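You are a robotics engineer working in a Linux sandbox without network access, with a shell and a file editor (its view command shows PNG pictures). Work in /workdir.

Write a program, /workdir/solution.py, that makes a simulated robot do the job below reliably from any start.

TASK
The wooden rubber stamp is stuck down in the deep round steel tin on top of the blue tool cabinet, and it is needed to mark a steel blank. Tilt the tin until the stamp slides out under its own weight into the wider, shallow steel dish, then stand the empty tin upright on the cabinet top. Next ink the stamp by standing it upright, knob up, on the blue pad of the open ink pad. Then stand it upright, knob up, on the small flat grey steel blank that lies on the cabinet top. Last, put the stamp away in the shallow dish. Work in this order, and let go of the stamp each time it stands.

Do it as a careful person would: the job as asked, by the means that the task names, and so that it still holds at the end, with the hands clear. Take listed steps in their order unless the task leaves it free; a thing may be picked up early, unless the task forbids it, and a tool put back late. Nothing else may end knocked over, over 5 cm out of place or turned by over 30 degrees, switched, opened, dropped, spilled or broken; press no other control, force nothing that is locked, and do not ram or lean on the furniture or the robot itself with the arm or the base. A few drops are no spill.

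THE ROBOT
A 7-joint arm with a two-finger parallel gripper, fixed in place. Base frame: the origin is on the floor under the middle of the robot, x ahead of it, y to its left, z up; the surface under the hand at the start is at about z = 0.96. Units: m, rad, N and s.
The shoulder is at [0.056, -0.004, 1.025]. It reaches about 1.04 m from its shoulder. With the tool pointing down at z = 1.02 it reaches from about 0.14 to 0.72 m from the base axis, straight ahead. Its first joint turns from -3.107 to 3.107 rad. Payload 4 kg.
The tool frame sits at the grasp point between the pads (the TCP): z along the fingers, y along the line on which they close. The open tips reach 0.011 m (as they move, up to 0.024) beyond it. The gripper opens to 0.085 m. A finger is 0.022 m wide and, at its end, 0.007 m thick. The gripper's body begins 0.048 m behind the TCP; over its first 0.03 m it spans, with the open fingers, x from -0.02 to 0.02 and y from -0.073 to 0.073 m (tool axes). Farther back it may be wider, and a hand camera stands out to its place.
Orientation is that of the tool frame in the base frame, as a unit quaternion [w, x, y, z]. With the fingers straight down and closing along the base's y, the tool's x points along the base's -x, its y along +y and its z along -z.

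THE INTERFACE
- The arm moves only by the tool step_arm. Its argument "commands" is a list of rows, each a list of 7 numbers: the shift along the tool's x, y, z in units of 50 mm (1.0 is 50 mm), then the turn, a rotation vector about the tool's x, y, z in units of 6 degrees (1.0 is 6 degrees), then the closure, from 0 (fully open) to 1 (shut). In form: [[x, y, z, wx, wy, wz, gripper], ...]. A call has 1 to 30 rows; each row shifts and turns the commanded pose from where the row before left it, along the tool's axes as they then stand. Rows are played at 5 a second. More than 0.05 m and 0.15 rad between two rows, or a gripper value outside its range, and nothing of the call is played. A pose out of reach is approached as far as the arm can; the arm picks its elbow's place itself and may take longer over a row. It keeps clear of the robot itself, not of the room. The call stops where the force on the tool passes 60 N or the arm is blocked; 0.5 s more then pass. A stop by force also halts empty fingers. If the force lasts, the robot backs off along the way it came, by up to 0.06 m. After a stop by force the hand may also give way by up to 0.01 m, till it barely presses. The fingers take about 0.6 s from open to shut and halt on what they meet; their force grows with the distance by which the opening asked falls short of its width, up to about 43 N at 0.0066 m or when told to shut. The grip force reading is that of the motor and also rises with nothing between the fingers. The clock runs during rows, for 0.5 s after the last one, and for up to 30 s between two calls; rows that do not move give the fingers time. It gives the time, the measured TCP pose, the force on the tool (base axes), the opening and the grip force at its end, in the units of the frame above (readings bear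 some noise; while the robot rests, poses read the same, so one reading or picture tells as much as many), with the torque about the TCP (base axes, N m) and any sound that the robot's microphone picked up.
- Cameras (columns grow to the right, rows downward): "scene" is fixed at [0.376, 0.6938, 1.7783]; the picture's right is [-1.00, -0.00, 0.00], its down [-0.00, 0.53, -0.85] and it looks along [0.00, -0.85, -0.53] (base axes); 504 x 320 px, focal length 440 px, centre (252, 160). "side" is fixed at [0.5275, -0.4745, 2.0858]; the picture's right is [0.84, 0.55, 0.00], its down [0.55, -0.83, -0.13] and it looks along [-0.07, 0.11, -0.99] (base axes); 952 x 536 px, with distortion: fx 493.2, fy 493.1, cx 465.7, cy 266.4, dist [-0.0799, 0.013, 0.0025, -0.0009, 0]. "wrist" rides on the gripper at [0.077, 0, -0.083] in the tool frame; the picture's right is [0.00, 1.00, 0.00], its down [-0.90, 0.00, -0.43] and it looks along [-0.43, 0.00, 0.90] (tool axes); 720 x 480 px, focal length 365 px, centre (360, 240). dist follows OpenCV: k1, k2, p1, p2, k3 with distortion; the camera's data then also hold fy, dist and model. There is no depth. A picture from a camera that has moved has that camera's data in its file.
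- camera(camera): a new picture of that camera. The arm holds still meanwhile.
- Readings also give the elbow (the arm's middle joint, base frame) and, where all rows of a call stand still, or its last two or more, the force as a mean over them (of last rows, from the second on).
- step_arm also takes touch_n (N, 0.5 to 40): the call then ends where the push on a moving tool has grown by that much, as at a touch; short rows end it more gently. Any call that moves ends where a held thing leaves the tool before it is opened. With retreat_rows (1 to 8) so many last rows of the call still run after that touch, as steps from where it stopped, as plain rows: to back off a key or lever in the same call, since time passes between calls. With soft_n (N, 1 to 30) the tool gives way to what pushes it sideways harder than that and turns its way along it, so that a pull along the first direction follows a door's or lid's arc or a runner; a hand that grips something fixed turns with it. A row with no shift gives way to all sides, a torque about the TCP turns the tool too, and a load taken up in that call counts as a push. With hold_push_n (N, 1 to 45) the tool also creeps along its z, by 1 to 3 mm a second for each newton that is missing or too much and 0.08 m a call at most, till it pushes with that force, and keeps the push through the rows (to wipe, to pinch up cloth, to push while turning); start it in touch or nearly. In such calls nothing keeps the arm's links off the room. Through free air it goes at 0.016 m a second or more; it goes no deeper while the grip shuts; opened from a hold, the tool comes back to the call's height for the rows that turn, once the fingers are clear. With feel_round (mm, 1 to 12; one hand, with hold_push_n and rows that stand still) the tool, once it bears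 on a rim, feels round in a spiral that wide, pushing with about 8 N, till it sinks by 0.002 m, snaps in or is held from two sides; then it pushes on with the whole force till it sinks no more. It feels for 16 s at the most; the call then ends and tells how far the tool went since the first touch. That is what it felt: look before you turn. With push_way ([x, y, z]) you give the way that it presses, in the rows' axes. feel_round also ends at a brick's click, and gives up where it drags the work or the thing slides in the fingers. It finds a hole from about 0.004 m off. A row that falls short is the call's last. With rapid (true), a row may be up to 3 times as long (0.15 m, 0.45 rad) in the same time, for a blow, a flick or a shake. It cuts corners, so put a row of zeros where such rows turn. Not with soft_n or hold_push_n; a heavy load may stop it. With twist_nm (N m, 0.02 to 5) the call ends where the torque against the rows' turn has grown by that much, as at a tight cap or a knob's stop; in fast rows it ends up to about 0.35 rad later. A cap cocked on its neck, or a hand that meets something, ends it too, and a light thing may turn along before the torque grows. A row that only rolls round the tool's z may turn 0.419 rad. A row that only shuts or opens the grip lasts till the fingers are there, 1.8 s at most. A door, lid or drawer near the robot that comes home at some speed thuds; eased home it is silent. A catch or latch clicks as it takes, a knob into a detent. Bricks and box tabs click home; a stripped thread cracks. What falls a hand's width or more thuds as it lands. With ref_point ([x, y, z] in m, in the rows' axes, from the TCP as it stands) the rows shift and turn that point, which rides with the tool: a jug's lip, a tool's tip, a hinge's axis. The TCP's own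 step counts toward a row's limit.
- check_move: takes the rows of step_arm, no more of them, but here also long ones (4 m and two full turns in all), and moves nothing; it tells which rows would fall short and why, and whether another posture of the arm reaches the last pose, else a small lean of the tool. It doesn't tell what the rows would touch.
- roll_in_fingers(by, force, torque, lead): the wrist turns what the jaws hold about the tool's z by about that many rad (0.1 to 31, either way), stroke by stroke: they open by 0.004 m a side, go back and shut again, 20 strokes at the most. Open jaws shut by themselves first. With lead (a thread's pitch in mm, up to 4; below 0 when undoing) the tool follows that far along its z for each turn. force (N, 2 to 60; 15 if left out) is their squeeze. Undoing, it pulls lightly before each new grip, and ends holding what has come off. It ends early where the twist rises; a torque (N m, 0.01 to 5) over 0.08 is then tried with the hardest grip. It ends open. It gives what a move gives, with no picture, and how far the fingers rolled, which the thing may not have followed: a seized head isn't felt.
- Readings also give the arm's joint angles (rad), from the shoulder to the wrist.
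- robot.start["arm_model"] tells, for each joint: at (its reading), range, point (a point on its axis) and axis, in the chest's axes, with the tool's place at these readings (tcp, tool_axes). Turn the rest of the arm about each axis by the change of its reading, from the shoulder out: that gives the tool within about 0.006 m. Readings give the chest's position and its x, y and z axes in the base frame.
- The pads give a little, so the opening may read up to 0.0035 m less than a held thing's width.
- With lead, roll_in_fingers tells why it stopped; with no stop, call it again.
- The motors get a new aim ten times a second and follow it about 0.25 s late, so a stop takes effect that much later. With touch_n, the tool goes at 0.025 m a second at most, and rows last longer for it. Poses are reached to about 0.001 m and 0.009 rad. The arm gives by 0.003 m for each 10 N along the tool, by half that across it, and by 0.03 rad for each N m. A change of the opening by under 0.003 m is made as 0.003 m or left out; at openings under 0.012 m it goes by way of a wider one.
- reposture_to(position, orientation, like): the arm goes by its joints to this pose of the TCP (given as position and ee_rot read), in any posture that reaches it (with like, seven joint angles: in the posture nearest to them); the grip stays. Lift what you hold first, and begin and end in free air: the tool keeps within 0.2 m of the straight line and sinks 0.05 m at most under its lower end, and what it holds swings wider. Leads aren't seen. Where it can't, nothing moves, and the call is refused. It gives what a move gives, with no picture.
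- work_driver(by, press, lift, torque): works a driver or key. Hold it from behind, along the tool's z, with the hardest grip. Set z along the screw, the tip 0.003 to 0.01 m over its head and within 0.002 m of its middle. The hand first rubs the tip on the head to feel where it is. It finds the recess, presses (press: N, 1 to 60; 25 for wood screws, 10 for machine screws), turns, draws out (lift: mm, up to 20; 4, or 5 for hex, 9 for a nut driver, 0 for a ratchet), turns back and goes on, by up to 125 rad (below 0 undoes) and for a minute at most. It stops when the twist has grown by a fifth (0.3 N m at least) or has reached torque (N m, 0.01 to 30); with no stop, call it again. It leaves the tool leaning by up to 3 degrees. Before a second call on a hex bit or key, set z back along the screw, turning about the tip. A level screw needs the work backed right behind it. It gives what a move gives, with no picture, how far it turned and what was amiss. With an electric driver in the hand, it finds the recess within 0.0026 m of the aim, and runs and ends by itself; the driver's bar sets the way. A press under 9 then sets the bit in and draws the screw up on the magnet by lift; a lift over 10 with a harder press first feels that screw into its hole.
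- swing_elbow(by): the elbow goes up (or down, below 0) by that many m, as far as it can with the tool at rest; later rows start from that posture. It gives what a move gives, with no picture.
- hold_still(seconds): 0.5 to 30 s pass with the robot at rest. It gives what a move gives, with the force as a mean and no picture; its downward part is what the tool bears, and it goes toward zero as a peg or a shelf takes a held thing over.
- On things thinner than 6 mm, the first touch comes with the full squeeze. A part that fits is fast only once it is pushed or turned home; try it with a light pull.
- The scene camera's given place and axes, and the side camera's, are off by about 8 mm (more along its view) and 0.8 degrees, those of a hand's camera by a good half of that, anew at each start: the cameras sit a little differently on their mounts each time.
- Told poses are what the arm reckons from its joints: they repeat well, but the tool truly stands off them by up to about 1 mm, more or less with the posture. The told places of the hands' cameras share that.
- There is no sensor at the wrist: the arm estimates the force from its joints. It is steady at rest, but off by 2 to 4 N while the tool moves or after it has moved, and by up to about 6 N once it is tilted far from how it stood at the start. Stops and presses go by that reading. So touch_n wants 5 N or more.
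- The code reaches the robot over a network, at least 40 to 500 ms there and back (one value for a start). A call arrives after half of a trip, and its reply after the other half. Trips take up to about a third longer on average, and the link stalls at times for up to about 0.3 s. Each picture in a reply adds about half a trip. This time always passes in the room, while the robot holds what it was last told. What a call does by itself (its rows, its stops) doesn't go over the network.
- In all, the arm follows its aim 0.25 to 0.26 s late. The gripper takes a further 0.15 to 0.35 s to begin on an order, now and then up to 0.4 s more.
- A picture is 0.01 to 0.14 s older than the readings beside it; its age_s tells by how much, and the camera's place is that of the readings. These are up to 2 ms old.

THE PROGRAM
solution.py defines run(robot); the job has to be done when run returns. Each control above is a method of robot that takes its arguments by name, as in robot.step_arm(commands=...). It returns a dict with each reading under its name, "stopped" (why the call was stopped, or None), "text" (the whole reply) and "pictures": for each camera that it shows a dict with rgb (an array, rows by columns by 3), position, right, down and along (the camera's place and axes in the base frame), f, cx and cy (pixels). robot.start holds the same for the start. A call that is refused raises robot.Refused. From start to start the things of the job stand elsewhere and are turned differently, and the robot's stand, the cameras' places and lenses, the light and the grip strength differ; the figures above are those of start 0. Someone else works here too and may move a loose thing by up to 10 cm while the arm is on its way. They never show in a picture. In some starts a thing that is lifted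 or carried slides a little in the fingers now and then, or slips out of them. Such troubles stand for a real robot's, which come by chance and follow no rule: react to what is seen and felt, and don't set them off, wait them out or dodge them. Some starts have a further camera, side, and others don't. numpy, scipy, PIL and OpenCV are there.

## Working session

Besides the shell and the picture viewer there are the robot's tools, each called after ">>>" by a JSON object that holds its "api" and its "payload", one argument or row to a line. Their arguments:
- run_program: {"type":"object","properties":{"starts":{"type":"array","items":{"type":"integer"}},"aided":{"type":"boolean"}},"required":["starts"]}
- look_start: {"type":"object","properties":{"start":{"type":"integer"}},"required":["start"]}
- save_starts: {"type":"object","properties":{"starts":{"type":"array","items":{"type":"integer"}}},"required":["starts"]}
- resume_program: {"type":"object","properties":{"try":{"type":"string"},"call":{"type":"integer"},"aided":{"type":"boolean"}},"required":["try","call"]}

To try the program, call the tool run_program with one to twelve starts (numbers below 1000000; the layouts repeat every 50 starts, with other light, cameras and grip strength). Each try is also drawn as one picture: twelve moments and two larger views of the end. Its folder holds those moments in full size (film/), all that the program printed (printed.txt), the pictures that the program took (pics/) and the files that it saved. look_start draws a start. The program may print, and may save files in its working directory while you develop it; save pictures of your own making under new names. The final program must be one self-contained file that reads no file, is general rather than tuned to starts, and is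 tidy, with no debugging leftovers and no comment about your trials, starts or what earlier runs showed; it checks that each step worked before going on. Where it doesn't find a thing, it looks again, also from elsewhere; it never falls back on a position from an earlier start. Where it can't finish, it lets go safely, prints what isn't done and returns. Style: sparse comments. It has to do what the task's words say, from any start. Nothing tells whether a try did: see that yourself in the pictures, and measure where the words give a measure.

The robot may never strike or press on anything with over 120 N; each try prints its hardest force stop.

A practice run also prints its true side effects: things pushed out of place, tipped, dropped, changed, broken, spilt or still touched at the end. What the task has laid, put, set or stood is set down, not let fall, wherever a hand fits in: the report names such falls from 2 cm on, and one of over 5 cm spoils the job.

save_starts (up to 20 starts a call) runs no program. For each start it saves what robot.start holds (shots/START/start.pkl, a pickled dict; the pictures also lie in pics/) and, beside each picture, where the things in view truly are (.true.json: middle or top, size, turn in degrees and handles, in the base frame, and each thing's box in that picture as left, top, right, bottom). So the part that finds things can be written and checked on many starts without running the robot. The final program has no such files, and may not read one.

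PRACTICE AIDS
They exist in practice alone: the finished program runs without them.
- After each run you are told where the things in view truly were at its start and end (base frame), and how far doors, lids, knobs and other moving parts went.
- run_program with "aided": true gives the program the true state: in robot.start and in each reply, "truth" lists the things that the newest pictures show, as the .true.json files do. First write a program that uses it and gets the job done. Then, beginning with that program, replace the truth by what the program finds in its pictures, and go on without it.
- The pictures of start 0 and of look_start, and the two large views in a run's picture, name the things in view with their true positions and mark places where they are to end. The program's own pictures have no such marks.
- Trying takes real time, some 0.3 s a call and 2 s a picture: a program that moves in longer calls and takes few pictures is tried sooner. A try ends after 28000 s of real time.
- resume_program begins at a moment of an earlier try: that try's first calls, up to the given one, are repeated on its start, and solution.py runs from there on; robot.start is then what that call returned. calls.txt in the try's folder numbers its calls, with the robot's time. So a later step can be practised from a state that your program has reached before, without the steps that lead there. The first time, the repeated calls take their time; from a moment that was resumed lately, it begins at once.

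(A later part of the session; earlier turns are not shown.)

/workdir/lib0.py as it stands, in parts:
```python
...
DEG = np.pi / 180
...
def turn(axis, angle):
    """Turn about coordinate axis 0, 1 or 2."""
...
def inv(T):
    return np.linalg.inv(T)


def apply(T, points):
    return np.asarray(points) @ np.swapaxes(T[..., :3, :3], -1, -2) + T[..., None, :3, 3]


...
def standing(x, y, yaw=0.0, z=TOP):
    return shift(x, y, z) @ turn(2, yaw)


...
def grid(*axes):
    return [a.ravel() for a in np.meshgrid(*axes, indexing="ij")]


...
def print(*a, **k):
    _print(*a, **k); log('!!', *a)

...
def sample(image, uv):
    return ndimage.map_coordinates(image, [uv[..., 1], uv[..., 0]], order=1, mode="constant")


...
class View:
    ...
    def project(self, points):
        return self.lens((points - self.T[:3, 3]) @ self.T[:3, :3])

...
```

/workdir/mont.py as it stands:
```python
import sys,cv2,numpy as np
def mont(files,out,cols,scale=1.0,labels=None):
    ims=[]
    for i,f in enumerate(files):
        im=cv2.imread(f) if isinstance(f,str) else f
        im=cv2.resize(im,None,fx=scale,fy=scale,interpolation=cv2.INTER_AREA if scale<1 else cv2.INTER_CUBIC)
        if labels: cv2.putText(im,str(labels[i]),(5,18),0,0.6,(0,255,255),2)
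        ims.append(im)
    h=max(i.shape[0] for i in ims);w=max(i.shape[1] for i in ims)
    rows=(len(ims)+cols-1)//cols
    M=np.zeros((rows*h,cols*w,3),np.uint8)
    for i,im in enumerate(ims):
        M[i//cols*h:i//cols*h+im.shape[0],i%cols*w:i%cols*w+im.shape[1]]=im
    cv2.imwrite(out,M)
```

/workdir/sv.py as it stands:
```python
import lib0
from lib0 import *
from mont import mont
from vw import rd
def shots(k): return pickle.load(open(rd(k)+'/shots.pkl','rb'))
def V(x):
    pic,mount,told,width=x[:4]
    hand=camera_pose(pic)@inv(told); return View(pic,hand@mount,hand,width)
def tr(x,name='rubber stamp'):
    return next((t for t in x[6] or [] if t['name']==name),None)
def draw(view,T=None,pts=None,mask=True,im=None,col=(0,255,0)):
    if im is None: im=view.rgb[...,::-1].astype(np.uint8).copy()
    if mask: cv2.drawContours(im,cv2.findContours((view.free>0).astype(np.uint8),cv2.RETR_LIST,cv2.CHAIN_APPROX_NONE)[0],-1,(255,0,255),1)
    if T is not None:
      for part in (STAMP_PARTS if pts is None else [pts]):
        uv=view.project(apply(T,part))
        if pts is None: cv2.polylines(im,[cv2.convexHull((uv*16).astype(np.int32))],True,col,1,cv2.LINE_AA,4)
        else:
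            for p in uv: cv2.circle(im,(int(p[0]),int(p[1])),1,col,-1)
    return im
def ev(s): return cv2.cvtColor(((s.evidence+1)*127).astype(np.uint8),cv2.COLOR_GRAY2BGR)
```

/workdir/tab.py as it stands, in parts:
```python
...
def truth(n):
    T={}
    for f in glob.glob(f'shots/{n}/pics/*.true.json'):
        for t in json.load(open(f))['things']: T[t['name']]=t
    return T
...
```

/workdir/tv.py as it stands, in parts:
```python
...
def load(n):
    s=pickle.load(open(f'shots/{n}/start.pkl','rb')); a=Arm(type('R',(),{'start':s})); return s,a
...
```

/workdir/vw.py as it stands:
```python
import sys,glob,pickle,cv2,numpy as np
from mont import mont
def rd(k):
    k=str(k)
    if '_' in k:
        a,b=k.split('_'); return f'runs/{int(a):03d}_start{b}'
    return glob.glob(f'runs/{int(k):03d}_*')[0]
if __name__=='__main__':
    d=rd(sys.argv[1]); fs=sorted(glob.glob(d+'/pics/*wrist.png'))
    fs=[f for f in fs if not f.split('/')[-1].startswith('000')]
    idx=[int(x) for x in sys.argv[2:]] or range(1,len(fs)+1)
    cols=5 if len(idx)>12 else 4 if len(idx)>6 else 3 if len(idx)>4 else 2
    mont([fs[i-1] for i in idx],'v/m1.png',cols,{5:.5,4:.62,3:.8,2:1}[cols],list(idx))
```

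View /workdir/v/m1.png

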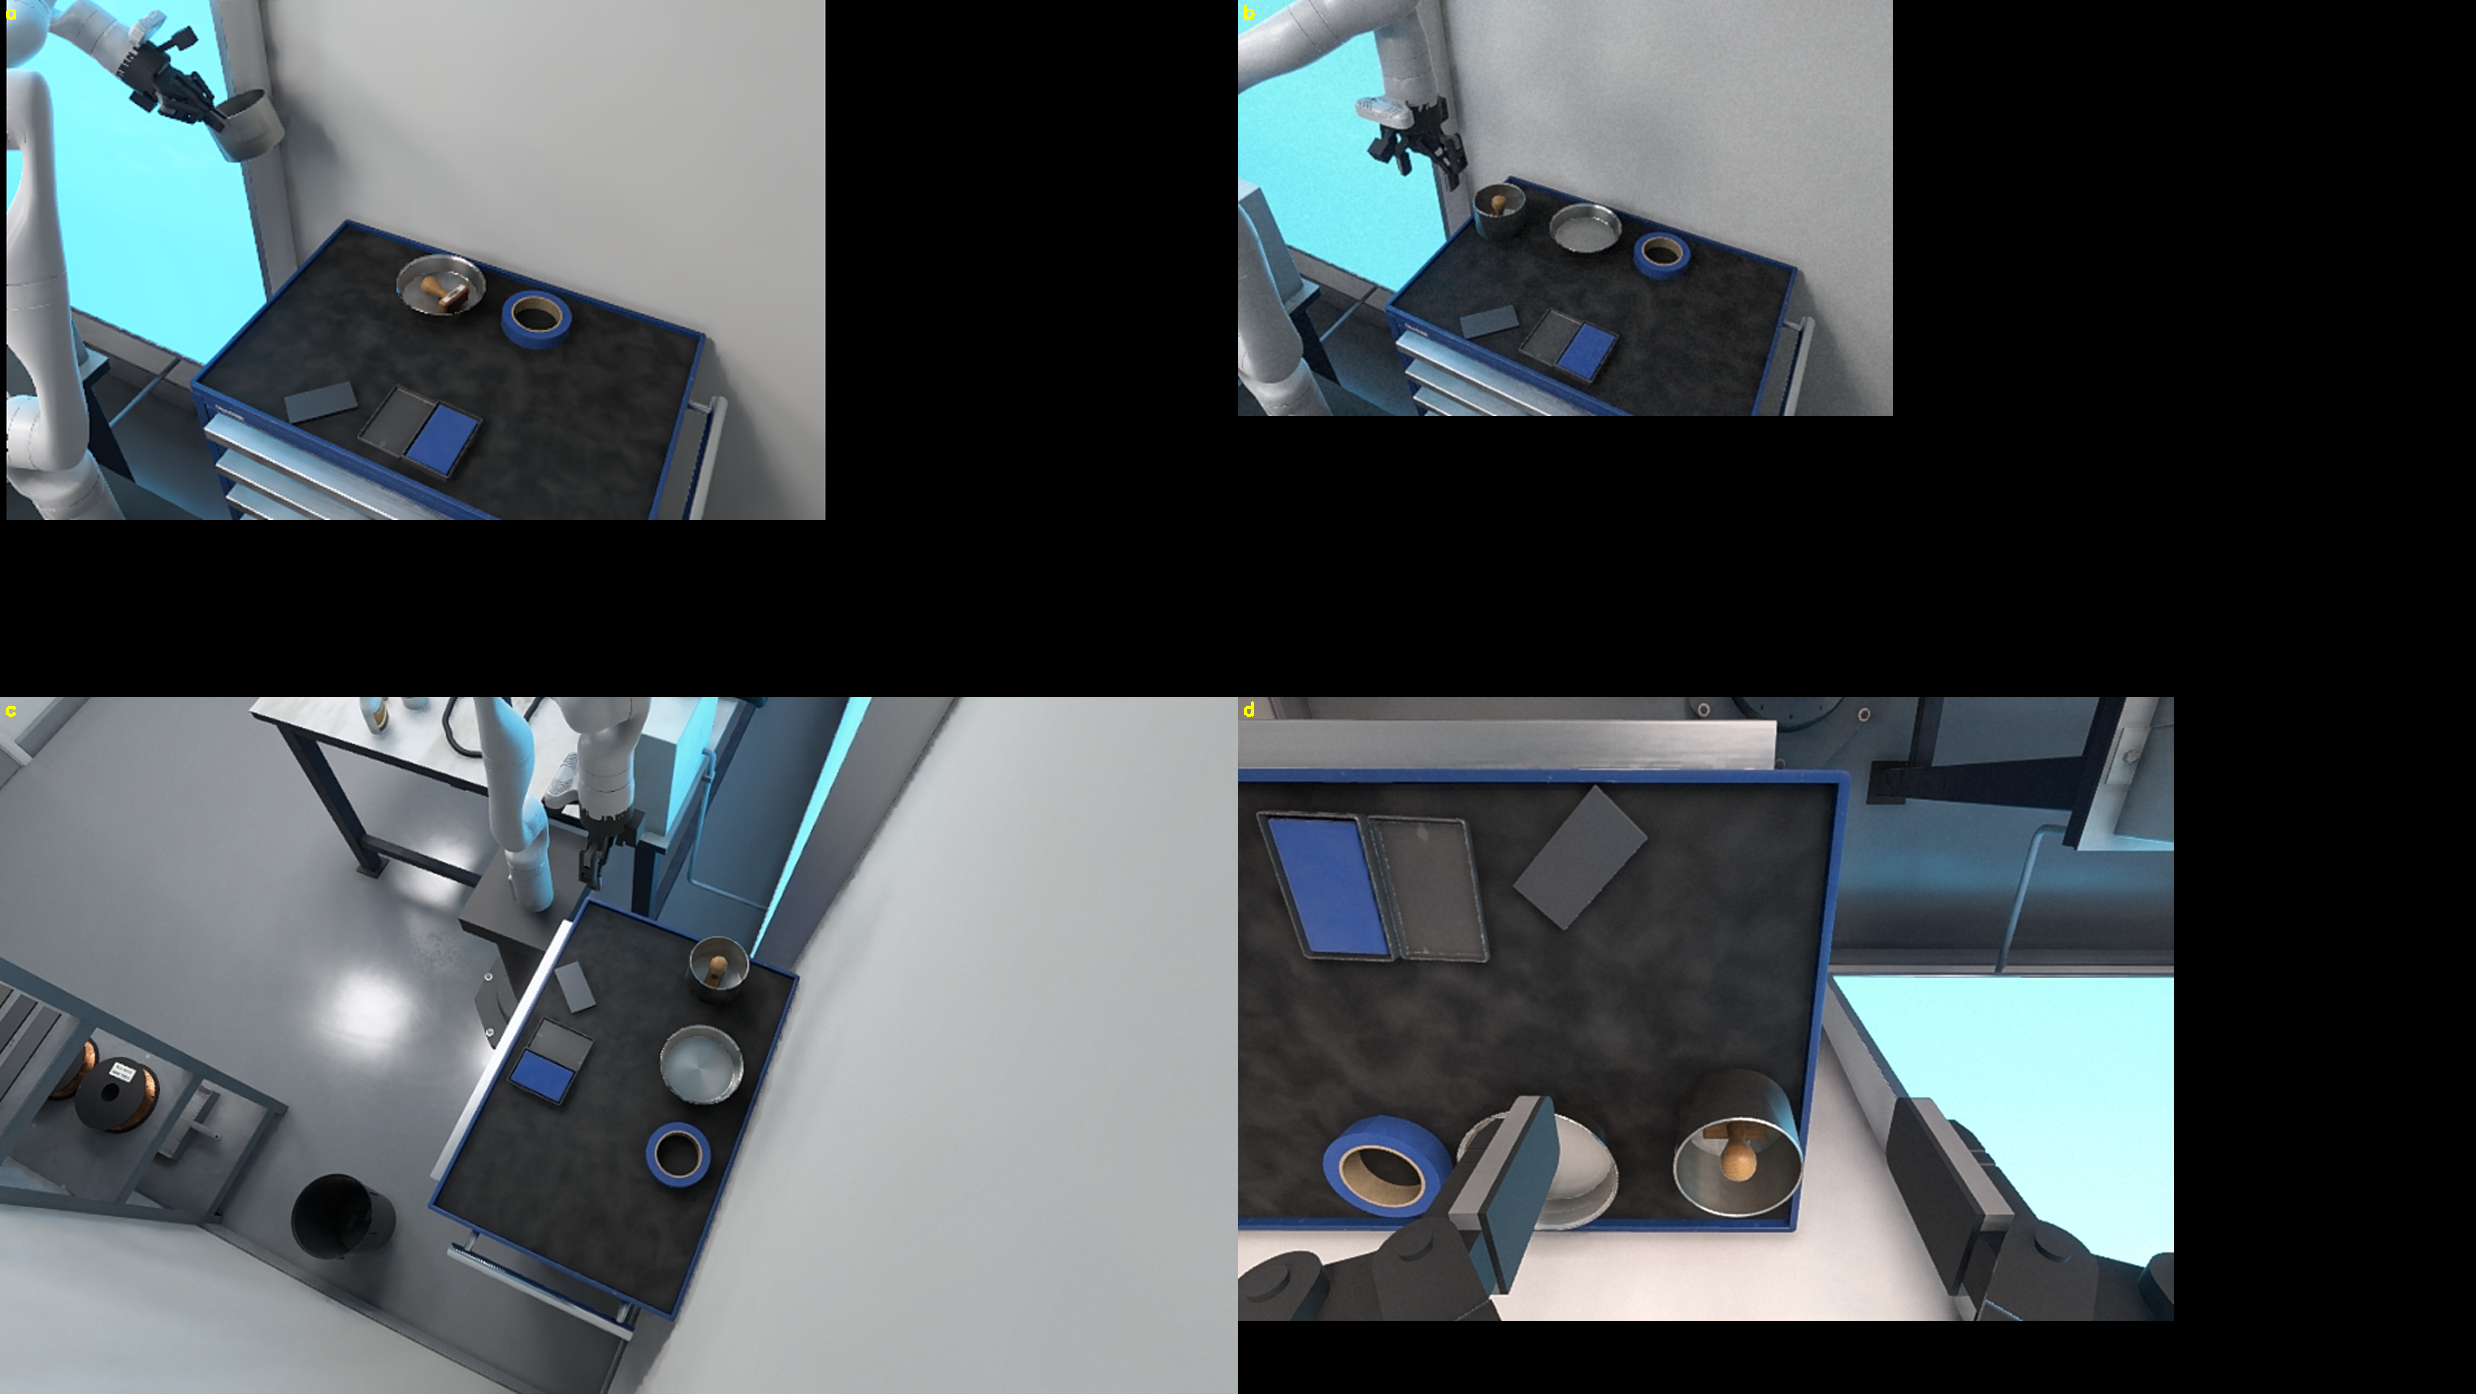

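```bash
cd /workdir; export OMP_NUM_THREADS=1 OPENBLAS_NUM_THREADS=1; cat > t36.py <<'E'
from sv import *
import glob,json
def pic(f):
    d=json.load(open(f+'.json')); d['rgb']=cv2.imread(f+'.png')[...,::-1]; return d
d='runs/017_start110/pics/000_'
print(json.load(open(d+'wrist.json')))
cab=standing(0.474,-0.42,-90*DEG)
out=[]
for n in ('wrist','scene','side'):
    try:
        v=View(pickle.load(open('shots/10/start.pkl','rb'))['pictures'][n])
    except Exception as e: print(e); continue
    im=v.rgb[...,::-1].astype(np.uint8).copy()
    im=cv2.resize(im,None,fx=2,fy=2)
    for (lx,ly,col) in ((-0.328-0.16,0.228,(0,0,255)),(-0.328-0.16,0.228-0.08,(0,255,0)),(-0.328-0.08,0.228,(255,0,0))):
        P=apply(cab,[[lx,ly,z] for z in np.linspace(-0.96,0.4,40)])
        for p in v.project(P)*2: cv2.circle(im,(int(p[0]),int(p[1])),2,col,-1)
    cv2.imwrite(f'v/f_{n}.png',im); out.append(f'v/f_{n}.png')
mont(out,'v/m1.png',2,0.6,list('abc'))
E
python3 t36.py
```

```text
{'position': [0.2556, -0.1759, 1.3357], 'right': [0.0003, 1.0, -0.0002], 'down': [0.9018, -0.0002, 0.4321], 'along': [0.4321, -0.0003, -0.9018], 'f': 365.0, 'cx': 360.0, 'cy': 240.0, 'age_s': 0.045}
```

View /workdir/v/m1.png

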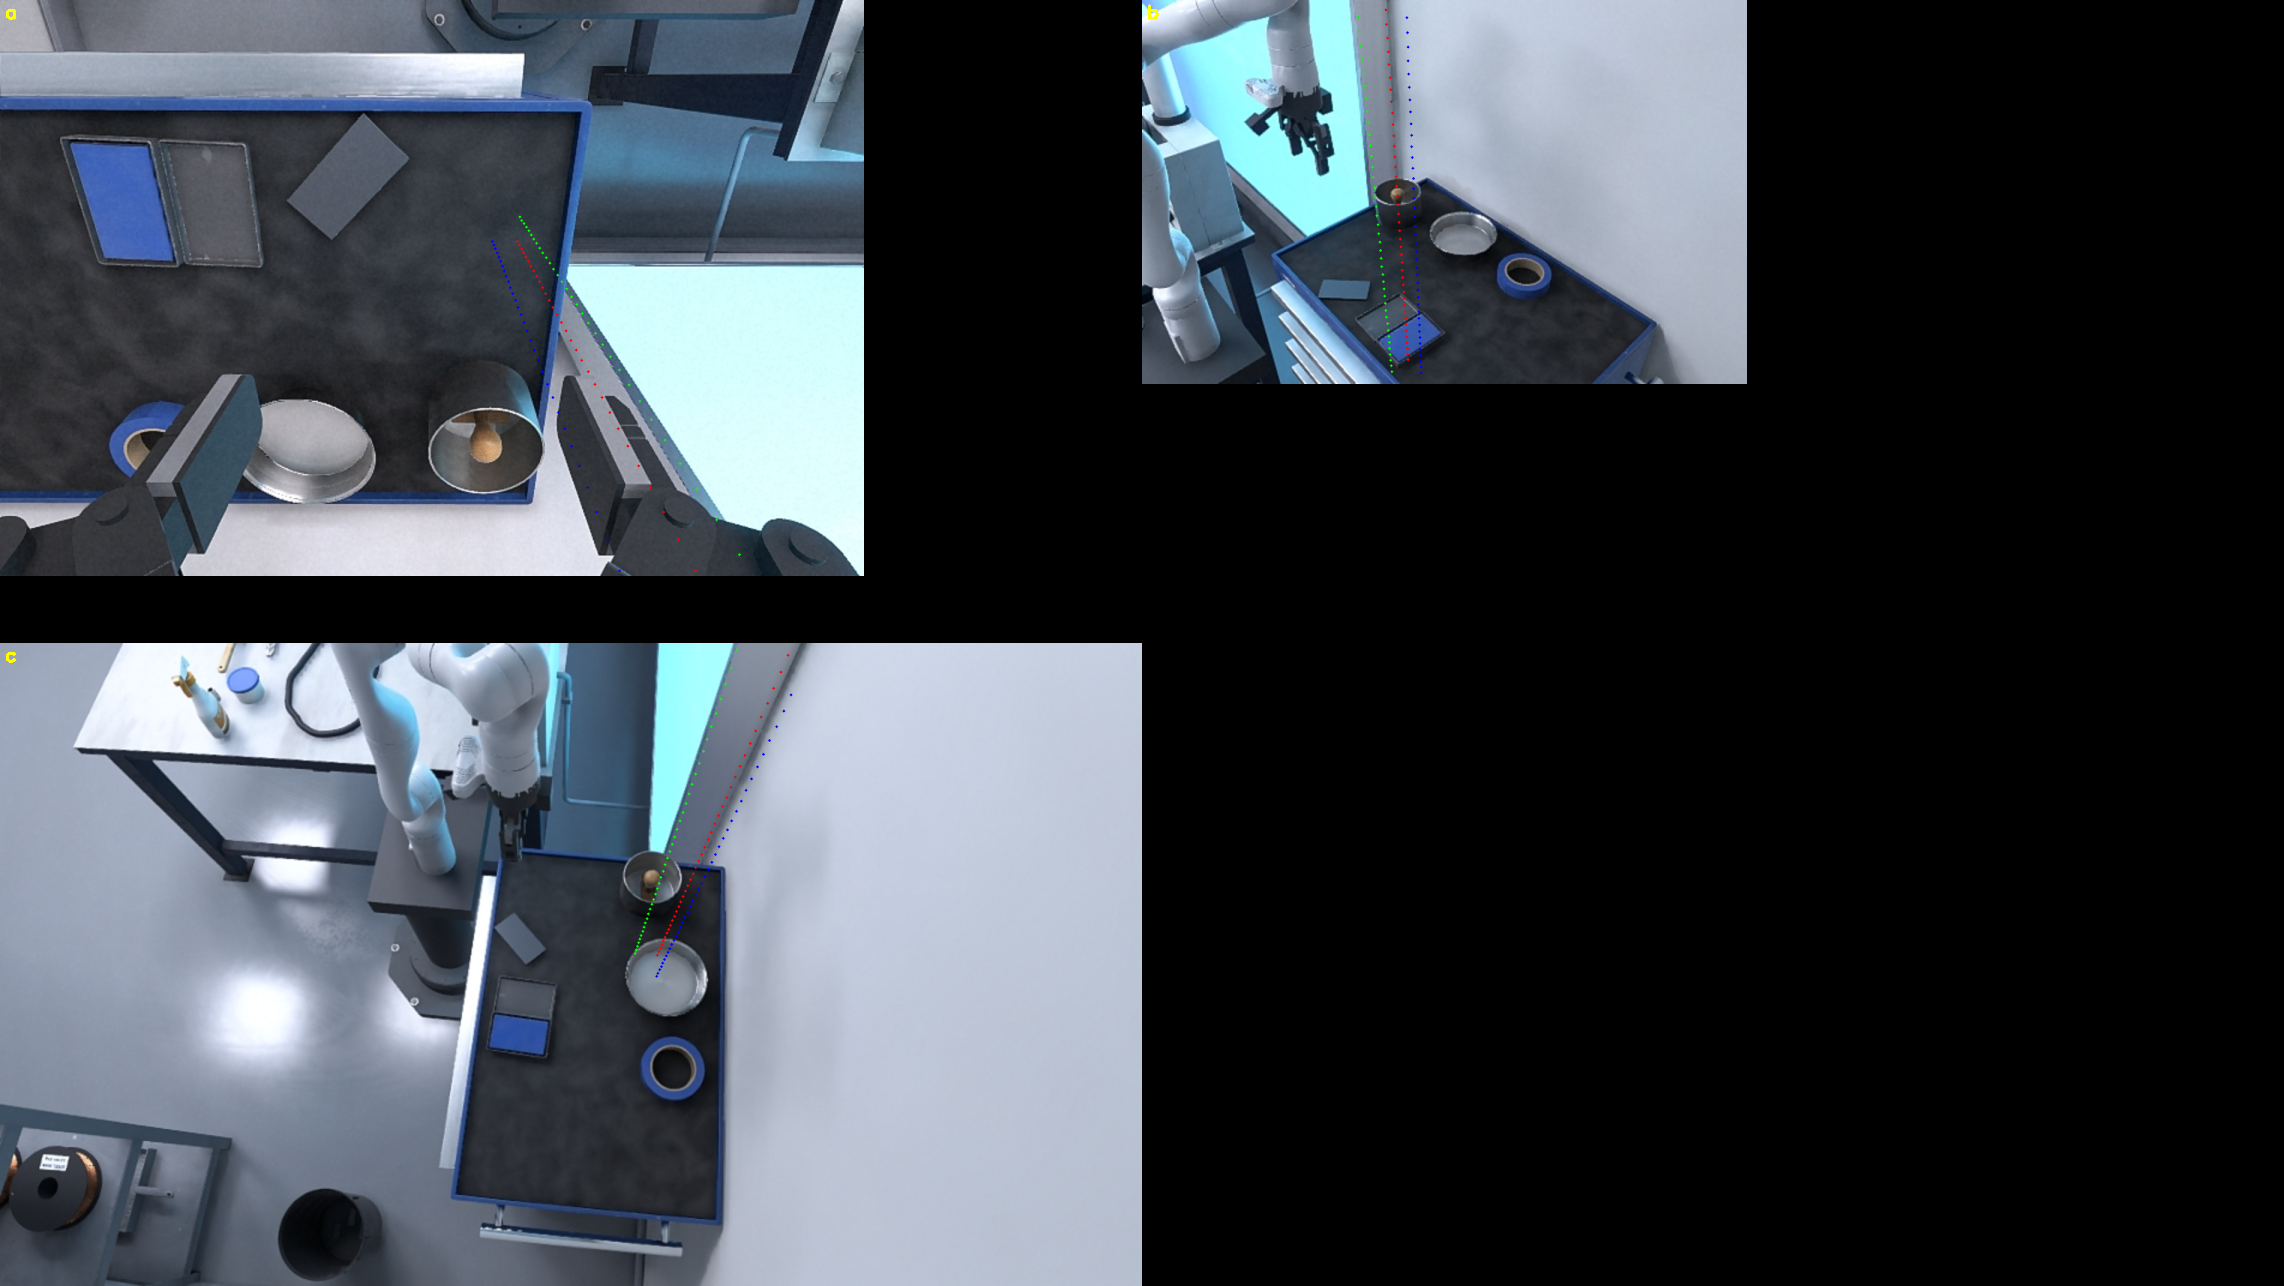

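```bash
cd /workdir; export OMP_NUM_THREADS=1 OPENBLAS_NUM_THREADS=1; cat tab.py | head -30; cat > t37.py <<'E'
from sv import *
import glob,json
from tab import truth
# rank scene/side views that see the area left of the cabinet
res=[]
for n in range(50):
    st=pickle.load(open(f'shots/{n}/start.pkl','rb'))
    t=json.load(open(glob.glob(f'shots/{n}/pics/*scene.true.json')[0]))['things']
    c=[x for x in t if x['name']=='tool cabinet top'][0]
    cab=standing(*c['top'][:2],c['yaw']*DEG)
    if cab[:3,1]@cab[:3,3]<0: cab=cab@turn(2,np.pi)
    base=inv(cab)[:2,3]
    print(n,base.round(2),end='; ')
    for k in ('scene','side'):
        if k in st['pictures']:
            v=View(st['pictures'][k]); P=apply(cab,[[-0.8,-0.35,0.1],[-0.8,-0.35,0.5],[-0.6,-0.35,0.0]])
            loc=apply(inv(v.T),P)
            if (loc[:,2]>0).all() and sample(v.free,v.project(P)).min()>0: res.append((n,k,v,cab))
print([(r[0],r[1]) for r in res])
pickle.dump(res,open('res.pkl','wb'))
E
python3 t37.py
```

```text
import pickle,json,glob,os,sys
import numpy as np
def truth(n):
    T={}
    for f in glob.glob(f'shots/{n}/pics/*.true.json'):
        for t in json.load(open(f))['things']: T[t['name']]=t
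    return T
if __name__=='__main__':
  for n in sorted(int(x) for x in os.listdir('shots')):
    s=pickle.load(open(f'shots/{n}/start.pkl','rb'))
    T=truth(n)
    g=lambda k: T[k].get('centre',T[k].get('top'))[:2] if k in T else None
    d=np.array(g('steel parts dish'))-g('scrap tin')
    print(n,np.round(s['position'][:2],2),len(s['pictures']),'cab',g('tool cabinet top'),T['tool cabinet top']['yaw'],'tin',g('scrap tin'),'dish',g('steel parts dish'),'%.3f %d'%(np.hypot(*d),np.degrees(np.arctan2(d[1],d[0]))),'pad',g('ink pad'),'bl',g('short steel blank'),[k for k in T if k not in('tool cabinet top','scrap tin','steel parts dish','ink pad','short steel blank','rubber stamp','top tool cabinet drawer')], len({str(T[k]['size']) for k in T if 'size' in T[k]}&{'[0.11, 0.11, 0.075]','[0.15, 0.146, 0.042]','[0.062, 0.032, 0.078]','[0.11, 0.144, 0.016]','[0.1, 0.05, 0.008]'}))
0 [-0.42 -0.48]; 1 [-0.32 -0.53]; 2 [-0.37 -0.48]; 3 [-0.37 -0.53]; 4 [-0.37 -0.48]; 5 [-0.42 -0.53]; 6 [-0.02 -0.53]; 7 [-0.42 -0.48]; 8 [-0.37 -0.48]; 9 [-0.37 -0.53]; 10 [-0.42 -0.48]; 11 [-0.32 -0.48]; 12 [-0.42 -0.48]; 13 [-0.37 -0.53]; 14 [-0.42 -0.48]; 15 [-0.37 -0.53]; 16 [-0.37 -0.53]; 17 [-0.37 -0.48]; 18 [-0.42 -0.48]; 19 [-0.37 -0.48]; 20 [-0.32 -0.48]; 21 [-0.32 -0.53]; 22 [-0.42 -0.48]; 23 [-0.37 -0.53]; 24 [-0.37 -0.48]; 25 [-0.37 -0.48]; 26 [-0.37 -0.48]; 27 [-0.37 -0.48]; 28 [-0.37 -0.53]; 29 [-0.37 -0.48]; 30 [-0.37 -0.48]; 31 [-0.32 -0.48]; 32 [-0.42 -0.48]; 33 [-0.37 -0.53]; 34 [-0.32 -0.48]; 35 [-0.32 -0.48]; 36 [-0.37 -0.48]; 37 [-0.42 -0.53]; 38 [-0.32 -0.48]; 39 [-0.42 -0.48]; 40 [-0.42 -0.48]; 41 [ 0.08 -0.53]; 42 [-0.37 -0.53]; 43 [-0.37 -0.48]; 44 [-0.42 -0.53]; 45 [-0.42 -0.53]; 46 [-0.32 -0.48]; 47 [-0.42 -0.53]; 48 [-0.27 -0.58]; 49 [-0.37 -0.48]; []
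```

```bash
cd /workdir; export OMP_NUM_THREADS=1 OPENBLAS_NUM_THREADS=1; cat > t37.py <<'E'
from sv import *
import glob,json
from tab import truth
res=[]
for n in range(50):
    st=pickle.load(open(f'shots/{n}/start.pkl','rb'))
    c=truth(n)['tool cabinet top']
    cab=standing(*c['top'][:2],c['yaw']*DEG)
    if cab[:3,1]@cab[:3,3]<0: cab=cab@turn(2,np.pi)
    for k in ('scene','side'):
        if k in st['pictures']:
            v=View(st['pictures'][k]); P=apply(cab,np.stack(grid([-0.9,-0.75],[-0.5,-0.3],[0,0.15,0.3,0.45]),-1))
            loc=apply(inv(v.T),P)
            res.append((((loc[:,2]>0)*sample(v.free,v.project(P))).mean(),n,k,v,cab))
res.sort(key=lambda r:-r[0])
print([r[:3] for r in res[:12]])
out=[]
for _,n,k,v,cab in res[:6]:
    im=cv2.resize(v.rgb[...,::-1].astype(np.uint8),(1008,640) if k=='scene' else (952,536))
    s=2 if k=='scene' else 1
    for (lx,ly,col) in ((-0.7,-0.3,(0,0,255)),(-0.7,-0.5,(0,255,0)),(-0.9,-0.3,(255,0,0))):
        P=apply(cab,[[lx,ly,z] for z in np.arange(0,0.61,0.1)])
        for p in v.project(P)*s: cv2.circle(im,(int(p[0]),int(p[1])),3,col,-1)
    cv2.imwrite(f'v/f_{n}{k}.png',im); out.append(f'v/f_{n}{k}.png')
mont(out,'v/m1.png',3,0.6,[r[1] for r in res[:6]])
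E
python3 t37.py
```

```text
[(np.float32(0.5), 16, 'scene'), (np.float32(0.4375), 12, 'scene'), (np.float32(0.375), 7, 'scene'), (np.float32(0.375), 25, 'scene'), (np.float32(0.375), 32, 'scene'), (np.float32(0.375), 39, 'scene'), (np.float32(0.375), 43, 'side'), (np.float32(0.34308097), 33, 'scene'), (np.float32(0.3125), 3, 'scene'), (np.float32(0.3125), 22, 'side'), (np.float32(0.3125), 24, 'side'), (np.float32(0.3125), 31, 'scene')]
```

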